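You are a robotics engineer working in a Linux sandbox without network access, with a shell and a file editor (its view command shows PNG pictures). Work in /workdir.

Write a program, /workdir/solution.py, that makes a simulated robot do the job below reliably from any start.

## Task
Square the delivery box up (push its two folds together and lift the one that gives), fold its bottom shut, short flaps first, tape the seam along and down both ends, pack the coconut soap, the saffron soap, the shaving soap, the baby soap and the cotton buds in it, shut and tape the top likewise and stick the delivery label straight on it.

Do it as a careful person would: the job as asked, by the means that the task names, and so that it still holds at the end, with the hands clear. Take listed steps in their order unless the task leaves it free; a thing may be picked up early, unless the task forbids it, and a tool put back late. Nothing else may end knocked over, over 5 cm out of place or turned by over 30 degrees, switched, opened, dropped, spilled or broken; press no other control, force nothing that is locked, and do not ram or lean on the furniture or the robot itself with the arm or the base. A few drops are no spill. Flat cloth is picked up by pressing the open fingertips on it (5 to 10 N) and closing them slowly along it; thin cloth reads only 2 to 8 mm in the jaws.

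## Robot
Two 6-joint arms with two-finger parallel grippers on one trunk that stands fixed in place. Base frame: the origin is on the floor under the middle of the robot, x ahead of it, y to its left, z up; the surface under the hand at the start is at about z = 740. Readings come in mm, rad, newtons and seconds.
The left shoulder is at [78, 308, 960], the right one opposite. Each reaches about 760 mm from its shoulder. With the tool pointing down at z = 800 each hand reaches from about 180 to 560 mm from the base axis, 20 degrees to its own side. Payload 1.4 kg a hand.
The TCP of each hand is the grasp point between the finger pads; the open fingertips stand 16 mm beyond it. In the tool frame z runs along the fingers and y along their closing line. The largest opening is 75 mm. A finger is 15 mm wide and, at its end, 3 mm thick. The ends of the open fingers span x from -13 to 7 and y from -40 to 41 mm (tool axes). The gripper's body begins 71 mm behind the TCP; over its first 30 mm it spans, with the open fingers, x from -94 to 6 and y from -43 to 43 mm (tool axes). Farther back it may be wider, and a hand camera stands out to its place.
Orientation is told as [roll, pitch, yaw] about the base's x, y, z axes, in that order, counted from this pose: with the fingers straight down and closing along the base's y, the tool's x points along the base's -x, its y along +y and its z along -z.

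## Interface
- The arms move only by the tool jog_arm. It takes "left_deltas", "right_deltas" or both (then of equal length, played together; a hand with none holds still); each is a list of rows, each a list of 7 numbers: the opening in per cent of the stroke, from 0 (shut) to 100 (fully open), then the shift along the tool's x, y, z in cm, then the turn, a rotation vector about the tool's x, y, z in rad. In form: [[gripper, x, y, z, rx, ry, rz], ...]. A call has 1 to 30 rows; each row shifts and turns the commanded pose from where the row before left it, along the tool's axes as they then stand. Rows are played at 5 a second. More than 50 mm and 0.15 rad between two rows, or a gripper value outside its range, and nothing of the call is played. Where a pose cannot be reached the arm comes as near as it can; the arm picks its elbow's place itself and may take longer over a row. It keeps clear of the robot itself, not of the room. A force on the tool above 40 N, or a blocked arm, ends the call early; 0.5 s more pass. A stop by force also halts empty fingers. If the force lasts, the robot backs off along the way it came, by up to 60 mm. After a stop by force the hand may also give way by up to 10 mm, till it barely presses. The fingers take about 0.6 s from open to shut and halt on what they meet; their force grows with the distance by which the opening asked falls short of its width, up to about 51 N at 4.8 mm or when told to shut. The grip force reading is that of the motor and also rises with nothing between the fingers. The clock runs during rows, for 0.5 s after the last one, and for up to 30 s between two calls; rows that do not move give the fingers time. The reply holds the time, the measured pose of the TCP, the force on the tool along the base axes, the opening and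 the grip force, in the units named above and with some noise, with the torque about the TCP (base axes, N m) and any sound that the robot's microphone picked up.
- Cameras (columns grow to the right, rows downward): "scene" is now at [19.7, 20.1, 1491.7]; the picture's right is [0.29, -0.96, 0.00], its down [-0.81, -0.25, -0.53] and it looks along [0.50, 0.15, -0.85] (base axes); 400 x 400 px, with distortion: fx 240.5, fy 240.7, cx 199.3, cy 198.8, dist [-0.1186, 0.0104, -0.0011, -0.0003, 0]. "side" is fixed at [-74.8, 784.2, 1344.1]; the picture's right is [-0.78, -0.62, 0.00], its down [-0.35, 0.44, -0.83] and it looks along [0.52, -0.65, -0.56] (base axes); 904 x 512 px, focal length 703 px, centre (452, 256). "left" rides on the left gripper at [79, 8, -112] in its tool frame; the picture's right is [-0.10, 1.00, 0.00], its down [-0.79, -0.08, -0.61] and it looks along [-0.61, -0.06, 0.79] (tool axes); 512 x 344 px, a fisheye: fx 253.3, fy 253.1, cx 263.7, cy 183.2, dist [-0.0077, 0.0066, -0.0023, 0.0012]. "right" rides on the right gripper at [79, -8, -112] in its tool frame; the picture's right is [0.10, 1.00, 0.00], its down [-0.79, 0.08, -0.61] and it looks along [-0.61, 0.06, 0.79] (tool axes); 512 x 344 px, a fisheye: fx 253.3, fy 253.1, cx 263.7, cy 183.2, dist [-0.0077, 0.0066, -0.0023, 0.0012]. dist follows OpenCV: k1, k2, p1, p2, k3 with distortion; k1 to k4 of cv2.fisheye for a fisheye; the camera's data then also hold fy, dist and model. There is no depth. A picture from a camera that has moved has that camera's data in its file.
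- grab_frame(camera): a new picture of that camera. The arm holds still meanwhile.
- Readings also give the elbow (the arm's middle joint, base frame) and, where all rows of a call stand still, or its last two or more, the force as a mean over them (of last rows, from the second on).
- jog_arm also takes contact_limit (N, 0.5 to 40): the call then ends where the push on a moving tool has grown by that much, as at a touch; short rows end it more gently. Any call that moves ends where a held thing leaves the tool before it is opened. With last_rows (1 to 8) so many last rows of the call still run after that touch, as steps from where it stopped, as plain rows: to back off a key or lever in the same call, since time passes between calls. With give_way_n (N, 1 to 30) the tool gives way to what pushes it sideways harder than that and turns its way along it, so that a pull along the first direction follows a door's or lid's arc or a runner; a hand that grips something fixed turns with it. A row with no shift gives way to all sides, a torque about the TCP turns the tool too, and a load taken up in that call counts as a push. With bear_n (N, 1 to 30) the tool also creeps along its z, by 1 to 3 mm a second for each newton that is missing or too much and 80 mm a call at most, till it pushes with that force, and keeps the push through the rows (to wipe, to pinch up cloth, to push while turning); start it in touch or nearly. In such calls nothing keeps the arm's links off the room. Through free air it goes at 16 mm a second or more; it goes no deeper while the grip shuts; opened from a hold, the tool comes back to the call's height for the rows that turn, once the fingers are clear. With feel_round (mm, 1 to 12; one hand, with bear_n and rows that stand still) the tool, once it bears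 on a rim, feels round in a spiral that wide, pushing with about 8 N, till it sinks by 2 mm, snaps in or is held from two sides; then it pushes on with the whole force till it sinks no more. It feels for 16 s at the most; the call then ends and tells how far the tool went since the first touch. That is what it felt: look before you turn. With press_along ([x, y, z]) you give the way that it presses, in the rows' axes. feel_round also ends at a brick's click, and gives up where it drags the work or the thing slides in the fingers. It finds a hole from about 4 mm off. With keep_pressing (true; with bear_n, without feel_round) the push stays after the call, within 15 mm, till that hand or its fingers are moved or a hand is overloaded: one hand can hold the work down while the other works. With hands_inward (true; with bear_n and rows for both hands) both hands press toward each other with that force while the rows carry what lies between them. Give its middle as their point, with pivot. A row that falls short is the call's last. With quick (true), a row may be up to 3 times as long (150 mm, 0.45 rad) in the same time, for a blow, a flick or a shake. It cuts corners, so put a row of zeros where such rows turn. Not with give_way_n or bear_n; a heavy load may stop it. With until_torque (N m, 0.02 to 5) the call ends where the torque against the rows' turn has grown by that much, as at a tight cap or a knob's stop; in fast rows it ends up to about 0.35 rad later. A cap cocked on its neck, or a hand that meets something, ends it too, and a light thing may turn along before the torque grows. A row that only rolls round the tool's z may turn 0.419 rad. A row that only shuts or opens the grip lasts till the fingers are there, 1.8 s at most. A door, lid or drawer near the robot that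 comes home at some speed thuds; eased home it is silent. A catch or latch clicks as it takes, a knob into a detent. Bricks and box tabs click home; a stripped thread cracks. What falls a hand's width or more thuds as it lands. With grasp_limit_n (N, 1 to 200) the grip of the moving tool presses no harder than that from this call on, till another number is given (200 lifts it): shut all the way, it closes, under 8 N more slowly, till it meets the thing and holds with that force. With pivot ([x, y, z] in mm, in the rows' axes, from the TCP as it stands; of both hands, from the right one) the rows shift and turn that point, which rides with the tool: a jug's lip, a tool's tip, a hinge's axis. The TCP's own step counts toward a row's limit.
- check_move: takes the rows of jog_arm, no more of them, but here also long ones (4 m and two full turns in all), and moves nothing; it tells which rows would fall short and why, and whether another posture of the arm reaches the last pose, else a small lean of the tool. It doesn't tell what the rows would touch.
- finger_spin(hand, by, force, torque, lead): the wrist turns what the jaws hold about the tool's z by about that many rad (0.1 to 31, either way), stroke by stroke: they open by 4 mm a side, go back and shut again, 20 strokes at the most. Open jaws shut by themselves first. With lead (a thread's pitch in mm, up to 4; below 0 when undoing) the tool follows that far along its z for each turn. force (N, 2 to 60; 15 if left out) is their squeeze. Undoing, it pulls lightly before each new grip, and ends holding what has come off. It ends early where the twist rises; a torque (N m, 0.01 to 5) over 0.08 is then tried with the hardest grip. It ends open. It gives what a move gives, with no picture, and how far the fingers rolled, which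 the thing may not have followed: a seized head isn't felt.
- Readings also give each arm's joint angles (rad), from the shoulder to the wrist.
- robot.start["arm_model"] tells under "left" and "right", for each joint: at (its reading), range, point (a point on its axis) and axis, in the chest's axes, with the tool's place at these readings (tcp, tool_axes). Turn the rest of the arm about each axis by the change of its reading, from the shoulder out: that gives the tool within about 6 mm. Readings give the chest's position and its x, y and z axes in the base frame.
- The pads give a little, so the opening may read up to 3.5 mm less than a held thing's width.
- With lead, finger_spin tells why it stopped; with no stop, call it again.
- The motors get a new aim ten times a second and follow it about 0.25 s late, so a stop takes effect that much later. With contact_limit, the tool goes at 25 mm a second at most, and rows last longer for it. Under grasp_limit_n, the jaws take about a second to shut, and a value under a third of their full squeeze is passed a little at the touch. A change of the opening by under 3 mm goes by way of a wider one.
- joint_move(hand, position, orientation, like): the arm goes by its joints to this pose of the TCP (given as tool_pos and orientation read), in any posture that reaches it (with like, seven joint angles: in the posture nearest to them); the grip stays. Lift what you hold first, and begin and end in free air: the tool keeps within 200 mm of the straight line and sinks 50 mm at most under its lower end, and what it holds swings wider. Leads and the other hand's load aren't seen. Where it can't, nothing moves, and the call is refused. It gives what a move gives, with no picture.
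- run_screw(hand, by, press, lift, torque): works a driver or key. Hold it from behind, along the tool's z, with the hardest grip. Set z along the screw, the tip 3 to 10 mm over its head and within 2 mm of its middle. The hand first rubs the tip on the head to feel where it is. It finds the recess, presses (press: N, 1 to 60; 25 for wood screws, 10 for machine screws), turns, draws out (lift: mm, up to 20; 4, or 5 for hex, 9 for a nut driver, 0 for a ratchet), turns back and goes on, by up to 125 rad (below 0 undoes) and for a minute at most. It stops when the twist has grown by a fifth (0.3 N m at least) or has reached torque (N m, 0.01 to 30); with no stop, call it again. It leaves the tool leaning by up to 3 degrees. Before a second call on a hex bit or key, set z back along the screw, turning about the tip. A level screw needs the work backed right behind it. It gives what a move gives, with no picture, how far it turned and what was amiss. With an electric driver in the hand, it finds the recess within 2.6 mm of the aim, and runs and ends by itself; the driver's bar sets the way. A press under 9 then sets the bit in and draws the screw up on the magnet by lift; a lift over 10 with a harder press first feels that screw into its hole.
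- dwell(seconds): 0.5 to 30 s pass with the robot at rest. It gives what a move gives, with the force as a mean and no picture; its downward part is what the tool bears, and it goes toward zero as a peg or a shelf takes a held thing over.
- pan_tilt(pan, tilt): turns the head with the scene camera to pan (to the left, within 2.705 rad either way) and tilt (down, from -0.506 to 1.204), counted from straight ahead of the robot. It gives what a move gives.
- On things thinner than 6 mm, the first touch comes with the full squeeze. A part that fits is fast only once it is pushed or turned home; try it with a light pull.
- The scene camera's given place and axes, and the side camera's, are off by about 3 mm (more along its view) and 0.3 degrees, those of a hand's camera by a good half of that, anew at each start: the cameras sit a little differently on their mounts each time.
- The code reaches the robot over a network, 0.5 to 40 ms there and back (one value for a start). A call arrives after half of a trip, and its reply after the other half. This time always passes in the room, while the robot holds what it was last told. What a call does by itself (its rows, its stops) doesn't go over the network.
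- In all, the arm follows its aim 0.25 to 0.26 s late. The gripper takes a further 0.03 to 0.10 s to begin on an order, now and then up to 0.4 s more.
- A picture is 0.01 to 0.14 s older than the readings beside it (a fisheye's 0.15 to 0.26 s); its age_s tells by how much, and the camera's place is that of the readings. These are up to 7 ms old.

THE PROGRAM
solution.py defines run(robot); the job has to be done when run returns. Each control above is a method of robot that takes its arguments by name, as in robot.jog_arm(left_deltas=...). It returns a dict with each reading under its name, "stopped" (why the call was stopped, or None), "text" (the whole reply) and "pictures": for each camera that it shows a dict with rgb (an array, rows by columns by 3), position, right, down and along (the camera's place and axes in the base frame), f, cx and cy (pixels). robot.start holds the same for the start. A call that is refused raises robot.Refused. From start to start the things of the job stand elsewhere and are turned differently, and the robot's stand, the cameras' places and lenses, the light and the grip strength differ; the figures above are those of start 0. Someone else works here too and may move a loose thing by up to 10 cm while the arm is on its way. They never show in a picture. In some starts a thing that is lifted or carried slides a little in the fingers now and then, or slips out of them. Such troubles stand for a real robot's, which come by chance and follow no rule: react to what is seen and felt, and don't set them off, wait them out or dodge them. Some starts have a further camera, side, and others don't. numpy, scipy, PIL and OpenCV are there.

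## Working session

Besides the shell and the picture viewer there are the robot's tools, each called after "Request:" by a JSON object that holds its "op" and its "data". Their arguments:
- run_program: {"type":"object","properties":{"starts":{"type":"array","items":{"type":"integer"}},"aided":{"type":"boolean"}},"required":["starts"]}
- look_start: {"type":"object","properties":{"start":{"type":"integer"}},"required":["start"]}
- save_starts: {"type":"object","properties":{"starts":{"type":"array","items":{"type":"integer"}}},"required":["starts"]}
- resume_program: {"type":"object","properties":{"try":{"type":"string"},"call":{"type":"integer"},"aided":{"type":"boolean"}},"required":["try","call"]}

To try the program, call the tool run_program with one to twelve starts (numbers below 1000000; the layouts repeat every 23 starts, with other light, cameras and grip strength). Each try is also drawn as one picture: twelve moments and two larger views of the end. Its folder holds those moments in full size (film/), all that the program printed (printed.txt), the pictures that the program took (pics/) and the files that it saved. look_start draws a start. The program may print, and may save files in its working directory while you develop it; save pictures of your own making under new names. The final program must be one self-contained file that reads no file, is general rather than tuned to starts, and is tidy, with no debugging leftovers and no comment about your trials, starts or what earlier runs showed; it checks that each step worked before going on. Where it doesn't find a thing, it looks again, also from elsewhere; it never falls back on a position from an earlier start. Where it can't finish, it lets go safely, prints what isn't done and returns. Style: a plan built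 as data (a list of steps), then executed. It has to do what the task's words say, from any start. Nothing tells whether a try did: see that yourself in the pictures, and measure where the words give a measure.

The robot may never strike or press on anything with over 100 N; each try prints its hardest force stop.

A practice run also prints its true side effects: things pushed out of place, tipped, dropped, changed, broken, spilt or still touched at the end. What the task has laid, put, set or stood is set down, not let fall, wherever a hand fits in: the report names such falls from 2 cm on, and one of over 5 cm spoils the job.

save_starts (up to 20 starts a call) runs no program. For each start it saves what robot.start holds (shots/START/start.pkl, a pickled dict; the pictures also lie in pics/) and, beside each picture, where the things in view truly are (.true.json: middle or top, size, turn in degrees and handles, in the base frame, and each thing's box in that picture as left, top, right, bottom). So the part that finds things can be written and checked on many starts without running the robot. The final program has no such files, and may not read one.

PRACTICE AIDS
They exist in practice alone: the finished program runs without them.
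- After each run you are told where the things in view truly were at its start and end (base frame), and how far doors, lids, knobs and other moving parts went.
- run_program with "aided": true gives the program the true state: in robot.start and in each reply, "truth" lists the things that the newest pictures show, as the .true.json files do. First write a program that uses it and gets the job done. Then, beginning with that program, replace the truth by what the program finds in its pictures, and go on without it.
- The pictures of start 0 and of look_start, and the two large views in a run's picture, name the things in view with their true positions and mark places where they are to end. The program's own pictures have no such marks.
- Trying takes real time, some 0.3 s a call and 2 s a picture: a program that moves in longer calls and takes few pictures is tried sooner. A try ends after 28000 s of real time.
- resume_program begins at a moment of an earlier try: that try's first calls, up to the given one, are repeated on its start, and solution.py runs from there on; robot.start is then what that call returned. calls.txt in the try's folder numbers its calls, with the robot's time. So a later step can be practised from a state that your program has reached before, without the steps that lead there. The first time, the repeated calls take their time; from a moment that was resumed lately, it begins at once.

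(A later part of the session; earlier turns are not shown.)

```bash
cd /workdir; cat src/h_box.py
```

```text
from g_job import *

# ----------------------------------------------------------------------------------------------
# Squaring, moving and turning the box
# ----------------------------------------------------------------------------------------------

SQUARE = 90 * DEG
# The angle in the folds, the front wall's slope (both in degrees), the squeeze, and the height above the bench.
OPENING = ((10, 0, 21, 0), (20, 0, 19, 0), (30, 2, 14, 0), (45, 7, 9, 0), (60, 15, 7, 0), (75, 25, 5, 0),
           (90, 35, 4, 0), (105, 45, 4, 0), (120, 56, 4, 0), (135, 67, 4, 0), (138, 69, 6, 0))
LAYING_DOWN = ((130, 60, 3, 11), (122, 45, 2, 11), (115, 30, 1.5, 9), (108, 16, 1, 5), (100, 5, 1, 3), (95, 0, 0.5, 3),
               (90, 0, 0, 3))


def both(ways):
    """Turns a list of aims by hand into a list of aims for each hand."""
    return {hand: [way[hand] for way in ways] for hand in ways[0]}


def at_folds(F, pitch, corner, slope, squeeze=0.0, lift=0.0, out=0.0):
    """Aims that put the shut fingertips at the two folds of the box, which lies round the x axis of F."""
    left = LENGTH * vec(0, math.cos(slope * DEG), math.sin(slope * DEG))
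    right = WIDTH * vec(0, -math.cos((corner - slope) * DEG), math.sin((corner - slope) * DEG))
    foot = vec(0, -(left + right)[1] / 2, TABLE - F[2, 3] + 2.5 + lift + 7 * math.sin(pitch))
    aims = {}
    for (hand, s), fold in zip(SIDE.items(), (left, right)):
        tilt = np.interp(fold[2] + corner / 3, (30, 150), (15, 45)) * DEG
        R = rot(X, -s * tilt) @ aimed(0, max(pitch, np.interp(fold[2], (100, 200), (0, 0.2))))
        aims[hand] = tip_at(apply(F, foot + fold + s * out * Y), F[:3, :3] @ R, F[:3, :3] @ unit(right - left) * s * squeeze)
    return aims


def squaring_pitch(job, F):
    """The least forward lean of the hands with which they reach the folds all the way."""
    for pitch in np.arange(0, 31, 5) * DEG:
        ways = [at_folds(F, pitch, *stage) for stage in (OPENING[0], OPENING[-1], LAYING_DOWN[-1])]
        if all(job.arms[hand].posture_for(aim.pose)[1] > 0.15 for way in ways for hand, aim in way.items()):
            break
    return pitch


def on_flat_box(F, height=0.0, press=0.0):
    return {hand: tip_at(apply(F, (0, 95 * s, TABLE - F[2, 3] + 12 + height)), F[:3, :3] @ aimed(0, 15 * DEG), -press * Z)
            for hand, s in SIDE.items()}


def slide_flat_box(job, goal):
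    """Presses on the flat box with both hands and slides it to the goal."""
    for _ in range(4):
        start = job.box.frame()
        goal = pose((*goal[:2, 3], start[2, 3]), goal[:3, :3])
        if max(vec(*apart(start, goal)) / (8, 3 * DEG)) < 1:
            return
        job.open_to(left=40, right=40)
        job.travel(**on_flat_box(start, 25))
        job.follow(6, **both([on_flat_box(start), on_flat_box(start, 0, 6)]))
        job.follow(8, 0.04, **both([on_flat_box(blend(start, goal, s), 0, 6) for s in (0.25, 0.5, 0.75, 1)]))
        job.feel(**on_flat_box(goal, 0, 6))
        job.follow(**both([on_flat_box(goal), on_flat_box(goal, 30)]))
        job.see_box(rigid=True)
    raise Trouble("the flat box does not slide")


def square_up(job):
    """Pushes the two folds together, bends them well past square so that they stay, and lays the tube down."""
    F = job.box.frame()
    pitch, corner = squaring_pitch(job, F), job.box.corner / DEG

    def aims(*stage, out=0.0):
        found = at_folds(F, pitch, *stage, out=out)
        return {hand: Aim(shifted(aim.pose, Z * errors[hand]), aim.push) for hand, aim in found.items()}

    def opened():
        span = np.linalg.norm(job.arms["left"].tip() - job.arms["right"].tip()) + 6
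        return math.acos(np.clip((span ** 2 - LENGTH ** 2 - WIDTH ** 2) / (2 * LENGTH * WIDTH), -1, 1)) / DEG

    errors = dict.fromkeys(SIDE, 0.0)
    job.open_to(left=0, right=0)
    job.travel(**aims(corner, 0, 0, 25, out=11))
    if corner < 10:
        touching = {hand: Aim(shifted(aim.pose, Z * (TABLE + 7 * math.sin(pitch) - apply(aim.pose, TIP)[2])), -5 * Z)
                    for hand, aim in aims(corner, 0, out=11).items()}
        job.follow(5, **touching)
        errors = {hand: np.clip((job.arms[hand].tip() - apply(aim.pose, TIP))[2], -5, 5) for hand, aim in touching.items()}
        job.note("bench", errors)
    job.arrive(**aims(corner, 0, out=11))
    job.follow(4, **both([aims(corner, 0), aims(corner, 0, 9 if corner < 30 else 3)]))
    stages = [stage for stage in OPENING if stage[0] > corner]
    for angle, slope, squeeze, lift in stages:
        for more in (0, 3, 6, 9, 12):
            job.follow(8, 0.04, **aims(angle, slope, min(25, squeeze + more), lift))
            job.note("opened", angle, opened(), job.arms["left"].push(), job.arms["right"].push())
            if opened() > angle - 15:
                break
        if not angle - 15 < opened() < angle + 35:
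            raise Trouble("the folds did not give")
    job.wait(22)
    job.follow(8, 0.04, **both([aims(*stage) for stage in LAYING_DOWN] + [aims(90, 0, 0, 12, out=25)]))
    job.put_box(Box(F @ LYING, SQUARE))


def tip_forward(job, goal):
    """Holds the box between both hands and rolls it a quarter turn away from the robot, onto the goal."""
    box, blocks = job.box, job.blocks(["box"])
    F = box.frame()
    spots = apply(inv(F), corners(box.blocks))
    start, half = F @ pose((spots.min(0) + spots.max(0)) / 2), np.ptp(spots, axis=0) / 2
    wall = min((LENGTH / 2, WIDTH / 2), key=lambda inner: abs(inner - half[1])) + CARD
    end = flat_pose(*goal[:2, 3], wrap(heading(goal[:3, 0]), SQUARE)) @ pose(R=rot(Y, SQUARE))

    def midway(share, lift=0.0):
        T = blend(start, end, share)
        return shifted(T, Z * (TABLE + lift - corners([(T, half)])[:, 2].min()))

    def holding(values, T, out=0.0, squeeze=0.0):
        aims = {}
        for (hand, s), (pitch, tilt, roll) in zip(SIDE.items(), (values[2:5], values[5:])):
            R = rot(Y, -pitch * DEG) @ rot(X, -s * tilt * DEG) @ aimed(0, 0, math.copysign(SQUARE, roll))
            spot = vec(values[0], s * (wall + out + 7 * math.cos(tilt * DEG)), values[1])
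            aims[hand] = tip_at(apply(T, spot), T[:3, :3] @ R, -s * squeeze * T[:3, 1])
        return aims

    def score(values, floor):
        worst = 25
        for T in stages:
            for hand, aim in holding(values, T).items():
                if worst > floor:
                    worst = min(worst, job.ease(hand, [aim], blocks, STROKE, None, floor, [(T, half)]))
        return worst - np.hypot(*values[:2]) / 10

    stages = [midway(share) for share in (0, 1, 0.5)]
    ease, values = best_choice(score, (-25, -25) + (-20, 35, -1) * 2, (25, 25) + (110, 70, 1) * 2,
                               [(0, 0, 55, 55, a, 55, 55, b) for a in (-1, 1) for b in (-1, 1)], 700, 20)
    job.note("tip", ease, values)
    if ease < 0:
        raise Trouble("the hands have no room to turn the box")
    job.open_to(left=STROKE, right=STROKE)
    job.travel(**holding(values, midway(0, 5), 20))
    job.follow(6, **both([holding(values, midway(0)), holding(values, midway(0), 0, 6)]))
    job.follow(12, **both([holding(values, midway(share, 12), 0, 6) for share in np.linspace(0, 1, 13)]))
    job.follow(6, **both([holding(values, midway(1), 0, 6), holding(values, midway(1)), holding(values, midway(1, 5), 20)]))
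    job.put_box(box.changed(midway(1) @ inv(start)))


def hinge(F, side):
    """The crease of an upper flap, its x inward; the short flaps are the even sides."""
    inner, wall = (WIDTH, "front") if side % 2 else (LENGTH, "right")
    return F @ pose(R=rot(Z, side * SQUARE)) @ pose((-(inner + CARD) / 2, 0, HALF_HEIGHT[wall]))


def pinching(along, lean, roll, fold=0.0):
    """The tool's pose on a flap's rim, counted from the flap's hinge."""
    return pose(R=rot(Y, fold)) @ pose((0, along, 58), rot(X, lean * DEG) @ aimed(0, 0, math.copysign(SQUARE, roll)))


def best_pinch(job, hand, side, frames, beside=None):
    """The easiest pinch on the flap at that side for taking the box through the frames."""
    blocks, fold = job.blocks(["box"]), job.box.flaps.get(job.box.flap_at(hinge(frames[0], side)), 0)

    def score(values, floor):
        poses = [hinge(F, side) @ pinching(*values, fold) for F in frames]
        poses += [poses[0] @ pose((0, 0, -40)), poses[-1] @ pose((0, 0, -40))]
        return min(30, job.ease(hand, poses, blocks, 40, beside, floor)) - abs(values[0]) / 10 - 10 * abs(fold)

    ease, values = best_choice(score, (-25, -60, -1), (25, 60, 1), [(0, 0, -1), (0, 0, 1)], 70, 28)
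    return ease, hinge(HERE, side) @ pinching(*values, fold)


def pinch(job, **poses):
    """Shuts the fingers on the flaps at these poses."""
    job.open_to(**dict.fromkeys(poses, 40))
    job.travel(**{hand: T @ pose((0, 0, -42)) for hand, T in poses.items()})
    job.arrive(**poses)
    job.grip(**dict.fromkeys(poses, 0))
    if not all(1.0 < job.arms[hand].gap < 6 for hand in poses):
        raise Trouble("the fingers missed the flap")


def unpinch(job, *hands):
    job.grip(**dict.fromkeys(hands, 30))
    job.follow(**{hand: job.arms[hand].aim.pose @ pose((0, 0, -42)) for hand in hands})


def swing_box(job, goal, front_toward=None):
    """Takes the standing box by a long flap and brings its seam onto the goal's x axis."""
    box, start, options = job.box, job.box.frame(), []
    for half_turns in (0, 1):
        end = flat_pose(*goal[:2, 3], heading(goal[:3, 0]) + half_turns * math.pi, start[2, 3])
        front = -(end @ inv(start) @ box.pose)[:3, 1]
        if apart(start, end)[1] < 135 * DEG and (front_toward is None or front @ front_toward > 0):
            frames = [start, blend(start, end, 0.5), end]
            options += [(*best_pinch(job, hand, side, frames, job.beside(hand)), hand, end) for hand in SIDE for side in (1, 3)]
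    ease, grasp, hand, end = max(options, key=lambda option: option[0])
    job.note("swing", [round(option[0]) for option in options], hand)
    if ease < 0:
        raise Trouble("no hand reaches a flap to turn the box by")
    pinch(job, **{hand: start @ grasp})
    lift = 3 if job.packed else 14
    job.follow(12, 0.07, **{hand: [shifted(blend(start, end, s), Z * lift) @ grasp for s in np.linspace(0, 1, 10)]})
    job.arrive(**{hand: end @ grasp})
    job.put_box(box.changed(end @ inv(start)))
    unpinch(job, hand)


def true_up(job):
    """Takes the standing tube by two facing flaps and shifts them till its corners are square."""
    box = job.box
    true = box.changed(corner=SQUARE + (SQUARE - box.corner) / 4)
    F = box.frame()
    sides = sorted(range(4), key=lambda side: -hinge(F, side)[1, 3])[::3]
    starts, ends = {}, {}
    for hand, side in zip(SIDE, sides):
        wall = box.flap_at(hinge(F, side))[0]
        ends[hand] = F @ best_pinch(job, hand, side, [F])[1]
        starts[hand] = box.parts[wall][0] @ inv(box.changed(corner=SQUARE).parts[wall][0]) @ ends[hand]
        ends[hand] = true.parts[wall][0] @ inv(box.parts[wall][0]) @ starts[hand]
    pinch(job, **starts)
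    job.follow(4, 0.03, **ends)
    job.arrive(**ends)
    job.wait(2)
    job.put_box(box.changed(corner=SQUARE))
    unpinch(job, *SIDE)


def bring_box(job, goal, front_toward=None):
    """Sees to it that the standing box is square and on the goal."""
    for _ in range(6):
        F = job.box.frame(heading(goal[:3, 0]))
        if np.linalg.norm((F - goal)[:2, 3]) > 15 or apart(F, goal)[1] > 6 * DEG:
            swing_box(job, goal, front_toward)
        elif abs(job.box.corner - SQUARE) > 4 * DEG and max(job.box.flaps.values(), default=0) < 20 * DEG:
            true_up(job)
        else:
            return F
        see_flaps(job)
    raise Trouble("the box does not stand as it should")


# ----------------------------------------------------------------------------------------------
# Folding the flaps
# ----------------------------------------------------------------------------------------------

SHORT, LONG = (0, 2), (1, 3)
SHUT_FINGERS = hand_balls(0)[:2 * len(FINGER_BALLS)]


def see_flaps(job):
    """Looks at the box; returns the upper flaps' folds in degrees, the short flaps' and the long flaps'."""
    end = job.box.upper_end
    job.see_box(loose=[(wall, end) for wall in WALLS if job.box.flaps.get((wall, end), 0) < SQUARE])
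    return [vec(*(job.box.flaps[wall, end] for wall in pair)) / DEG for pair in (WALLS[1::2], WALLS[::2])]


def facing_hinges(F, sides):
    return dict(zip(SIDE, sorted((hinge(F, side) for side in sides), key=lambda H: -H[1, 3])))


def flap_normal(H, fold):
    return H[:3, :3] @ rot(Y, fold * DEG) @ X


def on_flap(H, fold, force=0.0):
    """The aim that lays the open fingertips on the outside of a flap at that fold."""
    R = H[:3, :3] @ aimed(0, np.interp(fold, (0, 90, 141), (60, 45, 36)) * DEG)
    normal, along = flap_normal(H, fold), flap_normal(H, fold - 90)
    balls = (SHUT_FINGERS[:, :3] - TIP) @ R.T
    depth = (balls @ normal + SHUT_FINGERS[:, 3])[balls @ along + 52 < FLAP + 3].max()
    return tip_at(H[:3, 3] + along * 52 - normal * (depth + CARD / 2), R, normal * force)


def fold_pair(job, F, sides, deepest, hardest, seconds, rest):
    """Folds two facing flaps at once, so that the pushes cancel, and holds them till their creases set."""
    hinges = facing_hinges(F, sides)
    job.open_to(left=50, right=50)
    job.travel(**{hand: on_flap(H, -22) for hand, H in hinges.items()})
    lying = {hand: job.box.flaps.get(job.box.flap_at(H), 0) / DEG for hand, H in hinges.items()}
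    forces = dict.fromkeys(SIDE, 0.0)
    for fold in np.linspace(0, deepest, round(deepest / 13) + 1):
        job.follow(6, **{hand: on_flap(H, fold, forces[hand]) for hand, H in hinges.items()})
        for hand, H in hinges.items():
            forces[hand] = np.clip(job.arms[hand].push() @ flap_normal(H, fold), 3 * (fold > lying[hand] - 6), hardest)
        job.note("fold", fold, forces)
    short = max((apply(job.arms[hand].aim.pose, TIP) - job.arms[hand].tip()) @ flap_normal(H, deepest)
                for hand, H in hinges.items())
    job.note("short by", short)
    job.wait(seconds)
    job.follow(8, **{hand: [on_flap(H, fold) for fold in np.linspace(deepest - 25, 25, 4)] for hand, H in hinges.items()})
    job.put_box(job.box.changed(flaps={job.box.flap_at(H): rest * DEG for H in hinges.values()}))


def trap_short_flaps(job, F):
    """Presses both short flaps down with one hand while the other folds a long flap over them."""
    blocks, options = job.blocks(["box"]), []

    def folding(H, end, values, fold):
        return H @ pinching(88 * end, -end * values[0], values[1], fold * DEG)

    def pressing(H, values, height, force=0.0):
        spot = (WIDTH + CARD - values[3], 0, height + 7 * math.sin(values[2] * DEG) - 2)
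        return tip_at(apply(H, spot), H[:3, :3] @ aimed(math.pi, values[2] * DEG), -force * Z)

    def score(values, floor):
        worst = job.ease(helper.hand, [pressing(H, values, 0), pressing(H, values, 30)], blocks, STROKE, floor=floor)
        if worst <= floor:
            return worst
        facing = [block(H, (WIDTH + 1, -100, -100), (WIDTH + 6, 100, FLAP)), block(H, (0, -103, -100), (WIDTH, 103, -2))]
        worst = min(worst, 15 + job.ease(helper.hand, [pressing(H, values, 0)], facing[:1], STROKE))
        beside = helper.body(helper.posture_for(pressing(H, values, 0).pose)[0], STROKE)
        poses = [folding(H, end, values, fold) for fold in (0, 35, 70)]
        return min(worst, job.ease(hand, poses, blocks, 30, beside, floor, facing))

    for hand in SIDE:
        for H in (hinge(F, side) for side in LONG):
            helper, end = job.other(hand), np.sign(H[:3, 1] @ (arm_base(hand) - F[:3, 3]))
            options.append((*best_choice(score, (30, -1, 10, 35), (90, 1, 35, 62), tries=150), hand, helper.hand, H, end))
    ease, values, hand, helper, H, end = max(options, key=lambda option: option[0])
    job.note("trap", [round(option[0]) for option in options], values)
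    if ease < 0:
        raise Trouble("the hands have no room to hold the short flaps down")
    job.open_to(**{helper: STROKE})
    job.travel(**{helper: pressing(H, values, 35)})
    job.follow(6, **{helper: pressing(H, values, -4, 8)})
    pinch(job, **{hand: folding(H, end, values, job.box.flaps.get(job.box.flap_at(H), 0) / DEG)})
    for fold in range(10, 71, 10):
        job.feel(**{hand: folding(H, end, values, fold)})
    job.wait(12)
    job.follow(**{hand: [folding(H, end, values, fold) for fold in (60, 50, 40)]})
    trapped = {job.box.flap_at(hinge(F, side)): 85 * DEG for side in SHORT}
    job.put_box(job.box.changed(flaps={job.box.flap_at(H): 38 * DEG, **trapped}))
    job.grip(**{hand: 20})
    job.follow(**{hand: job.arms[hand].aim.pose @ pose((0, 0, -45)), helper: pressing(H, values, 35)})
```

```bash
cd /workdir; cat src/i_goods.py src/j_tape.py
```

```text
from h_box import *

# ----------------------------------------------------------------------------------------------
# Picking things up and setting them down
# ----------------------------------------------------------------------------------------------

# Where each packet goes in the box (x, y, yaw, lean about its length), and how it is held (shift, tilt):
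# the hand fits in only with its camera toward an end wall and tilted up.
SLOTS = {
    "coconut soap": (56, 48, 0, 15, 5, 4),
    "saffron soap": (56, -48, 0, -15, 5, 3),
    "shaving soap": (54, 3, -4, 5, -8, 21),
    "baby soap": (-43, -29, 181, 6, -12, 16),
    "cotton buds": (-46, 27, 176, -6, -4, 19),
}


def size_of(job, name):
    return 2 * job.kinds[name].seen[0][1]


def carried_balls(job, name, grasp):
    """Balls in the tool frame that stand for a held thing; grasp is the tool's pose in the thing's frame."""
    solid = placed(inv(grasp), job.kinds[name].solid)
    points = np.unique(lattice([(T, np.maximum(half - 10, 0)) for T, half in solid], 32).round(), axis=0)
    return np.c_[points, np.full(len(points), min(13, 3 + min(half.min() for _, half in solid)))]


def hold(job, hand, name, grasp, weight, centre):
    job.arms[hand].carry(weight, apply(inv(grasp), centre), carried_balls(job, name, grasp))
    job.held[hand] = name, grasp
    job.things.pop(name, None)
    job.places.pop(name, None)


def look_anew(job, name):
    """Finds a thing that is not where it was; a packet may have tipped over."""
    job.things.pop(name, None)
    job.places.pop(name, None)
    views, kinds = job.watch_box(), None
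    job.travel(**PARKED)
    if name in GOODS:
        colour, (length, width, height) = GOODS[name]
        kinds = [packet(colour, size) for size in ((length, width, height), (length, height, width), (height, width, length))]
    job.locate(name, job.look("scene") + views[1:], kinds)


def reach_for(job, name, choose):
    """Brings the open fingers round a thing, after a last look from close by; returns what choose() chose."""
    for _ in range(4):
        if name not in job.places:
            look_anew(job, name)
        hand, approach, gap, *rest = choose()
        expected = job.places[name]
        job.open_to(**{hand: STROKE})
        job.travel(**{hand: job.above(hand, expected @ approach, 85)})
        seen, score = job.kinds[name].refine(job.look(hand), expected, job.blocks([name]), (12, 6, 3))
        job.note("close look", name, score, apart(seen, expected))
        if score < SURE - 0.1:
            del job.places[name]
            continue
        job.put(name, seen)
        if max(vec(*apart(seen, expected)) / (9, 9 * DEG)) < 1:
            job.open_to(**{hand: gap})
            job.follow(**{hand: job.above(hand, seen @ approach, 42)})
            job.arrive(**{hand: seen @ approach})
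            return hand, *rest
    raise Trouble(f"the {name} is not to be found twice in one place")


def set_down(job, hand, T, gap):
    """Lowers the held thing to the pose T, lets go of it and draws the hand up."""
    arm, (name, grasp) = job.arms[hand], job.held[hand]
    job.arrive(**{hand: shifted(T, 4 * Z) @ grasp})
    if arm.gap < 10:
        raise Trouble(f"the {name} slipped out of the fingers")
    arm.carry()
    job.follow(3, **{hand: Aim(T @ grasp, -Z, trim=arm.aim.trim)})
    job.grip(**{hand: gap})
    del job.held[hand]
    job.put(name, flat_pose(*T[:2, 3], heading(T[:3, 0]), T[2, 3]))
    job.follow(**{hand: shifted(arm.aim.pose, 45 * Z)})


def packet_grasp(size, shift, tilt, depth=17.0):
    return pose((shift, 0, size[2] - depth), aimed(math.pi, -tilt * DEG)) @ pose(-TIP)


def packet_approach(size, grasp, about, lean):
    """The grasp from either end, and leaning about the packet's length; the packet comes round as the jaws shut."""
    return pose(R=rot(Z, math.pi * (about > 0))) @ turn_about(grasp[:3, 3] - 8 * Z, X, lean * DEG) @ grasp


def ease_of_picking(job, hand, name, T, floor=-np.inf):
    gap = min(STROKE, size_of(job, name)[1] + 16)
    return job.ease(hand, [T, T @ pose((0, 0, -45))], job.blocks([name]), gap, floor=floor)


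def best_approach(job, hand, name, place, grasp):
    options = [(packet_approach(size_of(job, name), grasp, about, lean), abs(lean))
               for lean in (0, -9, 9, -18, 18) for about in (0, 1)]
    best = -np.inf, None
    for approach, lean in options:
        ease = min(8, ease_of_picking(job, hand, name, place @ approach, best[0])) - lean / 6
        best = max(best, (ease, approach), key=lambda option: option[0])
        if ease == 8:
            break
    return best


def lift_packet(job, hand, name, grasp):
    size, arm = size_of(job, name), job.arms[hand]
    job.grip(**{hand: 0})
    if not -6 < arm.gap - size[1] < 14:
        del job.places[name]
        raise Trouble(f"the fingers missed the {name}")
    hold(job, hand, name, grasp, 0.8, Z * size[2] / 2)
    job.follow(**{hand: job.above(hand, arm.aim.pose, 65, Z)})


def move_packet(job, name):
    """Sets a packet down out of the way, where it is easy to take for packing."""
    def choose():
        size, options = size_of(job, name), []

        def grasps(values):
            grasp = packet_grasp(size, values[3], values[2], min(size[2] - 14, 20 + 0.25 * abs(values[1])))
            return packet_approach(size, grasp, *values[:2]), grasp

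        def score(values, floor):
            ease = ease_of_picking(job, hand, name, job.places[name] @ grasps(values)[0], floor)
            return min(10, 3 * ease) - np.abs(values[1:]) @ (0.1, 0.04, 0.1)

        for hand in SIDE:
            ease, values = best_choice(score, (-1, -42, -50, -12), (1, 42, 20, 12), [(-1, 0, 0, 0), (1, 0, 0, 0)], 300, 9.5)
            if ease > -4:
                worth, spot = parking_spot(job, hand, name, grasps(values)[1])
                options.append((ease + worth, hand, grasps(values)[0], min(STROKE, size[1] + 18 + abs(values[1]) / 2),
                                grasps(values)[1], spot))
                job.note("move", name, hand, ease, values, worth, spot)
        options = [option for option in options if option[-1] is not None]
        if not options:
            raise Trouble(f"the {name} cannot be moved to a free place")
        return max(options, key=lambda option: option[0])[1:]

    hand, grasp, spot = reach_for(job, name, choose)
    lift_packet(job, hand, name, grasp)
    job.travel(**{hand: job.above(hand, spot @ grasp, 65, Z)})
    set_down(job, hand, spot, min(STROKE, size_of(job, name)[1] + 16))


def parking_spot(job, hand, name, grasp):
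    size, blocks = size_of(job, name), job.blocks([name, "table"])
    low = (TABLE + 12) * Z
    places = np.c_[job.random.uniform((180, -420, -math.pi), (680, 640, math.pi), (9000, 3))]
    rim = lattice([(HERE, size * (0.5, 0.5, 0))], 25)[::2]
    points = rim @ turns(Z, places[:, 2]).transpose(0, 2, 1) + (places * (1, 1, 0))[:, None] + low
    slack = np.min([job.clutter(points) - 14, block_distance(blocks, points) - 20, job.ground.inside(points) - 15,
                    block_distance(blocks, points + 50 * Z) - 20, job.spare(points) - 6], axis=(0, 2))
    best = -np.inf, None
    for index in np.flatnonzero(slack > 0)[:500]:
        spot = flat_pose(*places[index])
        worth = -abs(slack[index] - 8) / 15 - apart(spot, job.places[name])[0] / 150
        if worth + 8 > best[0]:
            ease = min(8, ease_of_picking(job, hand, name, spot @ grasp, 3))
            if ease > 3 and worth + ease > best[0]:
                for_box = packet_grasp(size, *SLOTS[name][4:])
                ease = min(ease, max(-20, best_approach(job, hand, name, spot, for_box)[0]))
                best = max(best, (worth + ease, spot), key=lambda option: option[0])
    return best


# ----------------------------------------------------------------------------------------------
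# Packing
# ----------------------------------------------------------------------------------------------

def slot_way(F, size, slot):
    """The packet's poses on its way down into the box, and the grasp that goes with them."""
    x, y, yaw, lean, shift, tilt = slot
    height = TABLE + 2 * CARD + 1 - F[2, 3] + size[1] / 2 * abs(math.sin(lean * DEG))
    way = [F @ flat_pose(x - np.clip(x, -6, 6) * inward, y - np.clip(y, -14, 14) * inward, yaw * DEG, height + rise)
           @ pose(R=rot(X, lean * DEG)) for rise, inward in ((175, 1), (120, 1), (85, 1), (56, 0), (0, 0))]
    return way, packet_grasp(size, shift, tilt)


def ease_of_slot(job, hand, name, F, walls, slot, floor=-np.inf):
    size = size_of(job, name)
    way, grasp = slot_way(F, size, slot)
    blocks = walls + [part for other in job.packed for part in job.things[other]]
    body = lattice(placed(shifted(way[-1], 12 * Z), job.kinds[name].solid), 20)
    worst = min(block_distance(blocks, body).min(), (vec(LENGTH, WIDTH) / 2 - np.abs(apply(inv(F), body)[:, :2])).min()) + 2
    if worst <= floor:
        return worst
    return min(worst, job.ease(hand, [T @ grasp for T in way[::-2]], blocks, size[1] + 8, floor=floor))


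def pack(job, name):
    def choose():
        size, options = size_of(job, name), []
        for hand in SIDE:
            def score(slot, floor):
                ease = ease_of_slot(job, hand, name, F, job.box.blocks, slot, floor)
                return min(4, ease) - np.abs(slot - SLOTS[name]).sum() / 150

            ease, slot = best_choice(score, (-75, -55, -30, -18, 16 - size[0] / 2, 0), (75, 55, 210, 18, size[0] / 2 - 16, 32),
                                     [SLOTS[name], *SLOTS.values()], 500, 3.5)
            picking, approach = best_approach(job, hand, name, job.places[name], slot_way(F, size, slot)[1])
            options.append((min(ease + 3, picking), hand, approach, min(STROKE, size[1] + 20), slot))
            job.note("slot", hand, ease, picking, slot)
        ease, *choice = max(options, key=lambda option: option[0])
        return choice if ease > 0 else None

    def choose_or_fetch():
        for _ in range(3):
            choice = choose()
            if choice:
                return choice
            move_packet(job, name)
        raise Trouble(f"the {name} cannot be held so that it goes into the box")

    F = bring_box(job, job.stations["packing"])
    hand, slot = reach_for(job, name, choose_or_fetch)
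    size = size_of(job, name)
    way, grasp = slot_way(F, size, slot)
    lift_packet(job, hand, name, grasp)
    job.travel(**{hand: way[0] @ grasp})
    views = job.look("scene", hand)
    job.see_box(views, rigid=True)
    way = slot_way(job.box.frame(heading(F[:3, 0])), size, slot)[0]
    grasp = see_hold(job, hand, views[1:])
    job.arrive(**{hand: way[0] @ grasp})
    job.follow(**{hand: way[2] @ grasp})
    job.arrive(**{hand: way[3] @ grasp})
    set_down(job, hand, way[-1], size[1] + 9)
    job.packed[name] = job.places.pop(name)
    job.follow(15, **{hand: [T @ grasp for T in way[2::-1]]})


def see_hold(job, hand, views):
    """Finds how the held thing has slid and turned between the pads, and returns the grasp as it now is."""
    name, grasp = job.held[hand]
    kind, tool = job.kinds[name], job.arms[hand].tool()

    def slid(values):
        return pose(values[:3], rot(values[3:], 1)) @ inv(grasp)

    def shape(values):
        return placed(tool @ slid(values), kind.seen)

    seeds = [vec(x, 0, z, 0, turn * DEG, 0) for turn in range(-21, 22, 7) for x in (-7, 0, 7) for z in (-7, 0, 7)]
    start = max(seeds, key=lambda seed: contrast(views, shape(seed), kind.colour)[0] - np.abs(seed) @ HOLD_DOUBT)
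    values, share = settle(views, shape, start, vec(3, 0.5, 3, 0.02, 0.08, 0.02), kind.colour, reaches=(12, 6, 3))
    job.note("hold", name, share, values[:3], values[3:] / DEG)
    if share > 0.4:
        job.held[hand] = name, inv(slid(values))
    return job.held[hand][1]


HOLD_DOUBT = vec(0.004, 0, 0.004, 0, 0.3, 0)
from i_goods import *

# ----------------------------------------------------------------------------------------------
# Taping
# ----------------------------------------------------------------------------------------------

GUN_GRASP = GUN_LYING @ pose((-48, -17.5, -5), tool_axes(-Z, -Y))
GUN_WEIGHT, GUN_CENTRE = 3.9, vec(33, 3, 27)
ROLLER, ROLLER_RADIUS = vec(141, -50, 29), 12.5
END, LID = LENGTH / 2 + CARD, HALF_HEIGHT["front"] + CARD / 2
FAR, TOP_FACE, NEAR = X, Z, -X
STEEP, SHALLOW = 86, 47
WALL_HIGH, WALL_LOW = 46.0, -5.0
TAPE_PER_RIP = 17.0
FLANK = vec(7, 0, -8)


def rolling(F, grasp, face, place, press=0.0, out=0.0):
    """The aim that has the gun's roller on a face of the box, at a height on a wall or an x on the top."""
    spot = vec(place, 0, LID) if face is TOP_FACE else face * END + Z * place
    pitch = np.interp(spot[0], (-END, 10), (SHALLOW, STEEP)) * DEG
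    gun = F @ pose(spot + face * (ROLLER_RADIUS + out), rot(Y, pitch) @ np.column_stack([X, Z, -Y])) @ pose(-ROLLER)
    return Aim(gun @ grasp, -press * F[:3, :3] @ face, apply(inv(grasp), ROLLER))


def take_gun(job):
    def choose():
        blocks = job.blocks(["gun"])

        def score(lean):
            T = job.places["gun"] @ GUN_GRASP @ pose(R=rot(X, lean * DEG))
            return min(5, job.ease("right", [T, T @ pose((0, 0, -45))], blocks, 40)) - abs(lean) / 12

        lean = max(range(-20, 58, 2), key=score)
        job.note("gun lean", lean, score(lean))
        job.gun_lean = pose(R=rot(X, lean * DEG))
        return "right", GUN_GRASP @ job.gun_lean, 48

    if "right" in job.held:
        return
    reach_for(job, "gun", choose)
    arm = job.arms["right"]
    job.homes["gun"] = job.places["gun"]
    job.grip(right=0)
    job.note("gun gap", arm.gap)
    if not 18 < arm.gap < 40:
        raise Trouble("the fingers missed the tape gun's handle")
    hold(job, "right", "gun", GUN_GRASP, GUN_WEIGHT, GUN_CENTRE)
    job.follow(right=[shifted(arm.aim.pose, 12 * Z), job.above("right", arm.aim.pose, 100, Z)])
    job.note("gun gap", arm.gap)


def put_gun_back(job):
    if "right" not in job.held:
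        if "gun" not in job.places:
            look_anew(job, "gun")
        if max(vec(*apart(job.places["gun"], job.homes["gun"])) / (35, 20 * DEG)) < 1:
            return
        home = job.homes["gun"]
        take_gun(job)
        job.homes["gun"] = home
    grasp = job.held["right"][1]
    T = job.homes["gun"] @ GUN_GRASP @ job.gun_lean @ inv(GUN_GRASP)
    T = shifted(T, Z * (TABLE - corners(placed(T @ GUN_LYING, GUN_SOLID))[:, 2].min()))
    job.travel(right=job.above("right", T @ grasp, 90, Z))
    set_down(job, "right", T, 50)
    job.put("gun", job.homes["gun"])
    job.follow(right=job.above("right", job.arms["right"].aim.pose, 50))
    seen, score = job.kinds["gun"].find(job.look("right"), job.blocks(["gun"]), job.free_bench("gun"))
    job.note("gun back", score, apart(seen, job.homes["gun"]))
    if score < SURE or max(vec(*apart(seen, job.homes["gun"])) / (35, 20 * DEG)) > 1:
        del job.places["gun"]
        raise Trouble("the tape gun is not back in its place")
    job.put("gun", seen)


def plan_helper(job, gun_aims, aim_for, low, high, gap, touched=()):
    """The best of a family of aims for the left hand, which keep clear of the right arm with the gun."""
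    right, blocks = job.arms["right"], job.blocks(["box"])
    centres, radii = right.body(np.array([right.posture_for(aim.pose)[0] for aim in gun_aims]))
    beside = centres, np.tile(radii, len(gun_aims))

    def score(values, floor):
        return job.ease("left", [aim_for(values), aim_for(values, 25)], blocks, gap, beside, floor, touched)

    ease, values = best_choice(score, low, high, tries=200, enough=25)
    job.note("helper", ease, values)
    if ease < 0:
        raise Trouble("the left hand has no room to steady the box")
    return lambda *arguments: aim_for(values, *arguments)


def roll_along(job, F, face, start, end, steady=None):
    """Rolls the tape on from start to end, and over it again while too little of it was heard to come off."""
    grasp, heard = job.held["right"][1], job.rips
    needed = round((abs(end - start) + 6) / TAPE_PER_RIP)

    def step(place, press, out=0.0):
        job.feel(right=rolling(F, grasp, face, place, press, out), **({"left": steady(0, press)} if steady else {}))

    step(start, 0, 4)
    step(start, 2)
    for press, way in ((5, (start, end)), (7, (end, start)), (7, (start, end))):
        for place in np.linspace(*way, int(abs(end - start) / 6) + 2):
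            step(place, press)
        job.note("rolled", face, job.rips - heard, needed, apply(inv(F) @ job.arms["right"].tool() @ inv(grasp), ROLLER))
        if way[0] == start and job.rips - heard >= needed:
            break
    return job.rips - heard


def tape_far_end(job):
    """Lays the tape up the far wall, with the left fingertips behind the near wall."""
    def backing(values, out=0.0, force=0.0):
        R = aimed(*values * DEG)
        reach = ((SHUT_FINGERS[:, :3] - TIP) @ R[0] + SHUT_FINGERS[:, 3]).max()
        return tip_at(apply(F, (-END - reach - out, 0, 22)), F[:3, :3] @ R, force * F[:3, 0])

    F, grasp = ready_to_tape(job)
    steady = plan_helper(job, [rolling(F, grasp, FAR, z) for z in (WALL_LOW, WALL_HIGH)], backing, (-70, 35, -90), (10, 75, 90), 0)
    job.open_to(left=0)
    job.travel(right=rolling(F, grasp, FAR, WALL_HIGH, 0, 18), left=steady(25))
    job.arrive(right=rolling(F, grasp, FAR, WALL_LOW, 0, 9), left=steady(1))
    laid = roll_along(job, F, FAR, WALL_LOW, WALL_HIGH, steady)
    job.follow(6, right=[rolling(F, grasp, FAR, WALL_HIGH, 0, out) for out in (0, 14)], left=[steady(0), steady(25)])
    if not laid:
        raise Trouble("no tape came off on the far wall")


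def ready_to_tape(job):
    take_gun(job)
    F, arm = job.box.frame(), job.arms["right"]
    if apart(arm.aim.pose, rolling(F, job.held["right"][1], TOP_FACE, 0).pose)[1] > 50 * DEG:
        job.travel(right=rolling(F, job.held["right"][1], FAR, WALL_HIGH + 70, 0, 25))
    views = job.watch_box("left")
    job.see_box(views, rigid=True)
    return job.box.frame(), see_hold(job, "right", job.look("right"))


def tape_top(job):
    """Lays the tape along the seam; the left hand holds the flaps shut till the tape does."""
    def holding(values, out=0.0, force=0.0):
        spot = (values[0], 0, LID + 2.4 * out + 7 * math.sin(values[2] * DEG))
        return tip_at(apply(F, spot), F[:3, :3] @ aimed(*values[1:] * DEG), -Z * (18 if force else 0))

    F, grasp = ready_to_tape(job)
    steady = plan_helper(job, [rolling(F, grasp, TOP_FACE, x) for x in (END, 20)], holding, (-65, -30, 20), (-50, 0, 45), 56)
    job.open_to(left=56)
    job.travel(left=steady(25))
    for out in (16, 12, 8, 5, 2, 0):
        job.feel(left=steady(out))
    job.follow(left=steady(0, 1))
    job.note("flaps held", apply(inv(F), job.arms["left"].tip()), job.arms["left"].push())
    job.put_box(job.box.changed(flaps={(wall, job.box.upper_end): SQUARE for wall in WALLS}))
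    job.follow(right=[rolling(F, grasp, FAR, LID + 24, 0, 10), rolling(F, grasp, TOP_FACE, END - 7, 0, 12)])
    laid = roll_along(job, F, TOP_FACE, END - 7, 20, steady)
    job.follow(left=[steady(0), steady(25)])
    job.travel(left=PARKED["left"])
    laid += roll_along(job, F, TOP_FACE, 14, 7 - END)
    job.follow(6, right=[rolling(F, grasp, TOP_FACE, 7 - END, 0, out) for out in (0, 14)])
    if laid < 9:
        raise Trouble("too little tape came off along the seam")


def tape_near_end(job):
    """Lays the tape down the near wall, with the left fingers' flank on the far edge, and tears it off."""
    def hooking(values, out=0.0, force=0.0):
        R = F[:3, :3] @ rot(Y, -values[0] * DEG)
        T = pose(apply(F, (END - 2.6, 0, LID - 2.4)) + out * R[:, 0], R @ rot(X, -values[1] * DEG) @ aimed(0, 0, values[2] * DEG))
        return Aim(T @ pose(-FLANK), -R[:, 0] * force / math.cos(values[0] * DEG), FLANK)

    F, grasp = ready_to_tape(job)
    gun_aims = [rolling(F, grasp, TOP_FACE, 7 - END, 0, 14), rolling(F, grasp, NEAR, WALL_HIGH), rolling(F, grasp, NEAR, WALL_LOW)]
    steady = plan_helper(job, gun_aims, hooking, (15, -10, -30), (45, 55, 30), 0, job.box.blocks)
    job.open_to(left=0)
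    job.travel(left=steady(25))
    job.follow(right=rolling(F, grasp, NEAR, LID + 24, 0, 10))
    job.arrive(right=rolling(F, grasp, NEAR, WALL_HIGH - 4, 0, 9), left=steady(0))
    laid = roll_along(job, F, NEAR, WALL_HIGH - 4, WALL_LOW - 4, steady)
    job.follow(6, right=[rolling(F, grasp, NEAR, WALL_LOW, 0, out) for out in (0, 25)], left=[steady(0), steady(25)])
    job.follow(right=rolling(F, grasp, NEAR, 105, 0, 30))
    if not laid:
        raise Trouble("no tape came off on the near wall")
```

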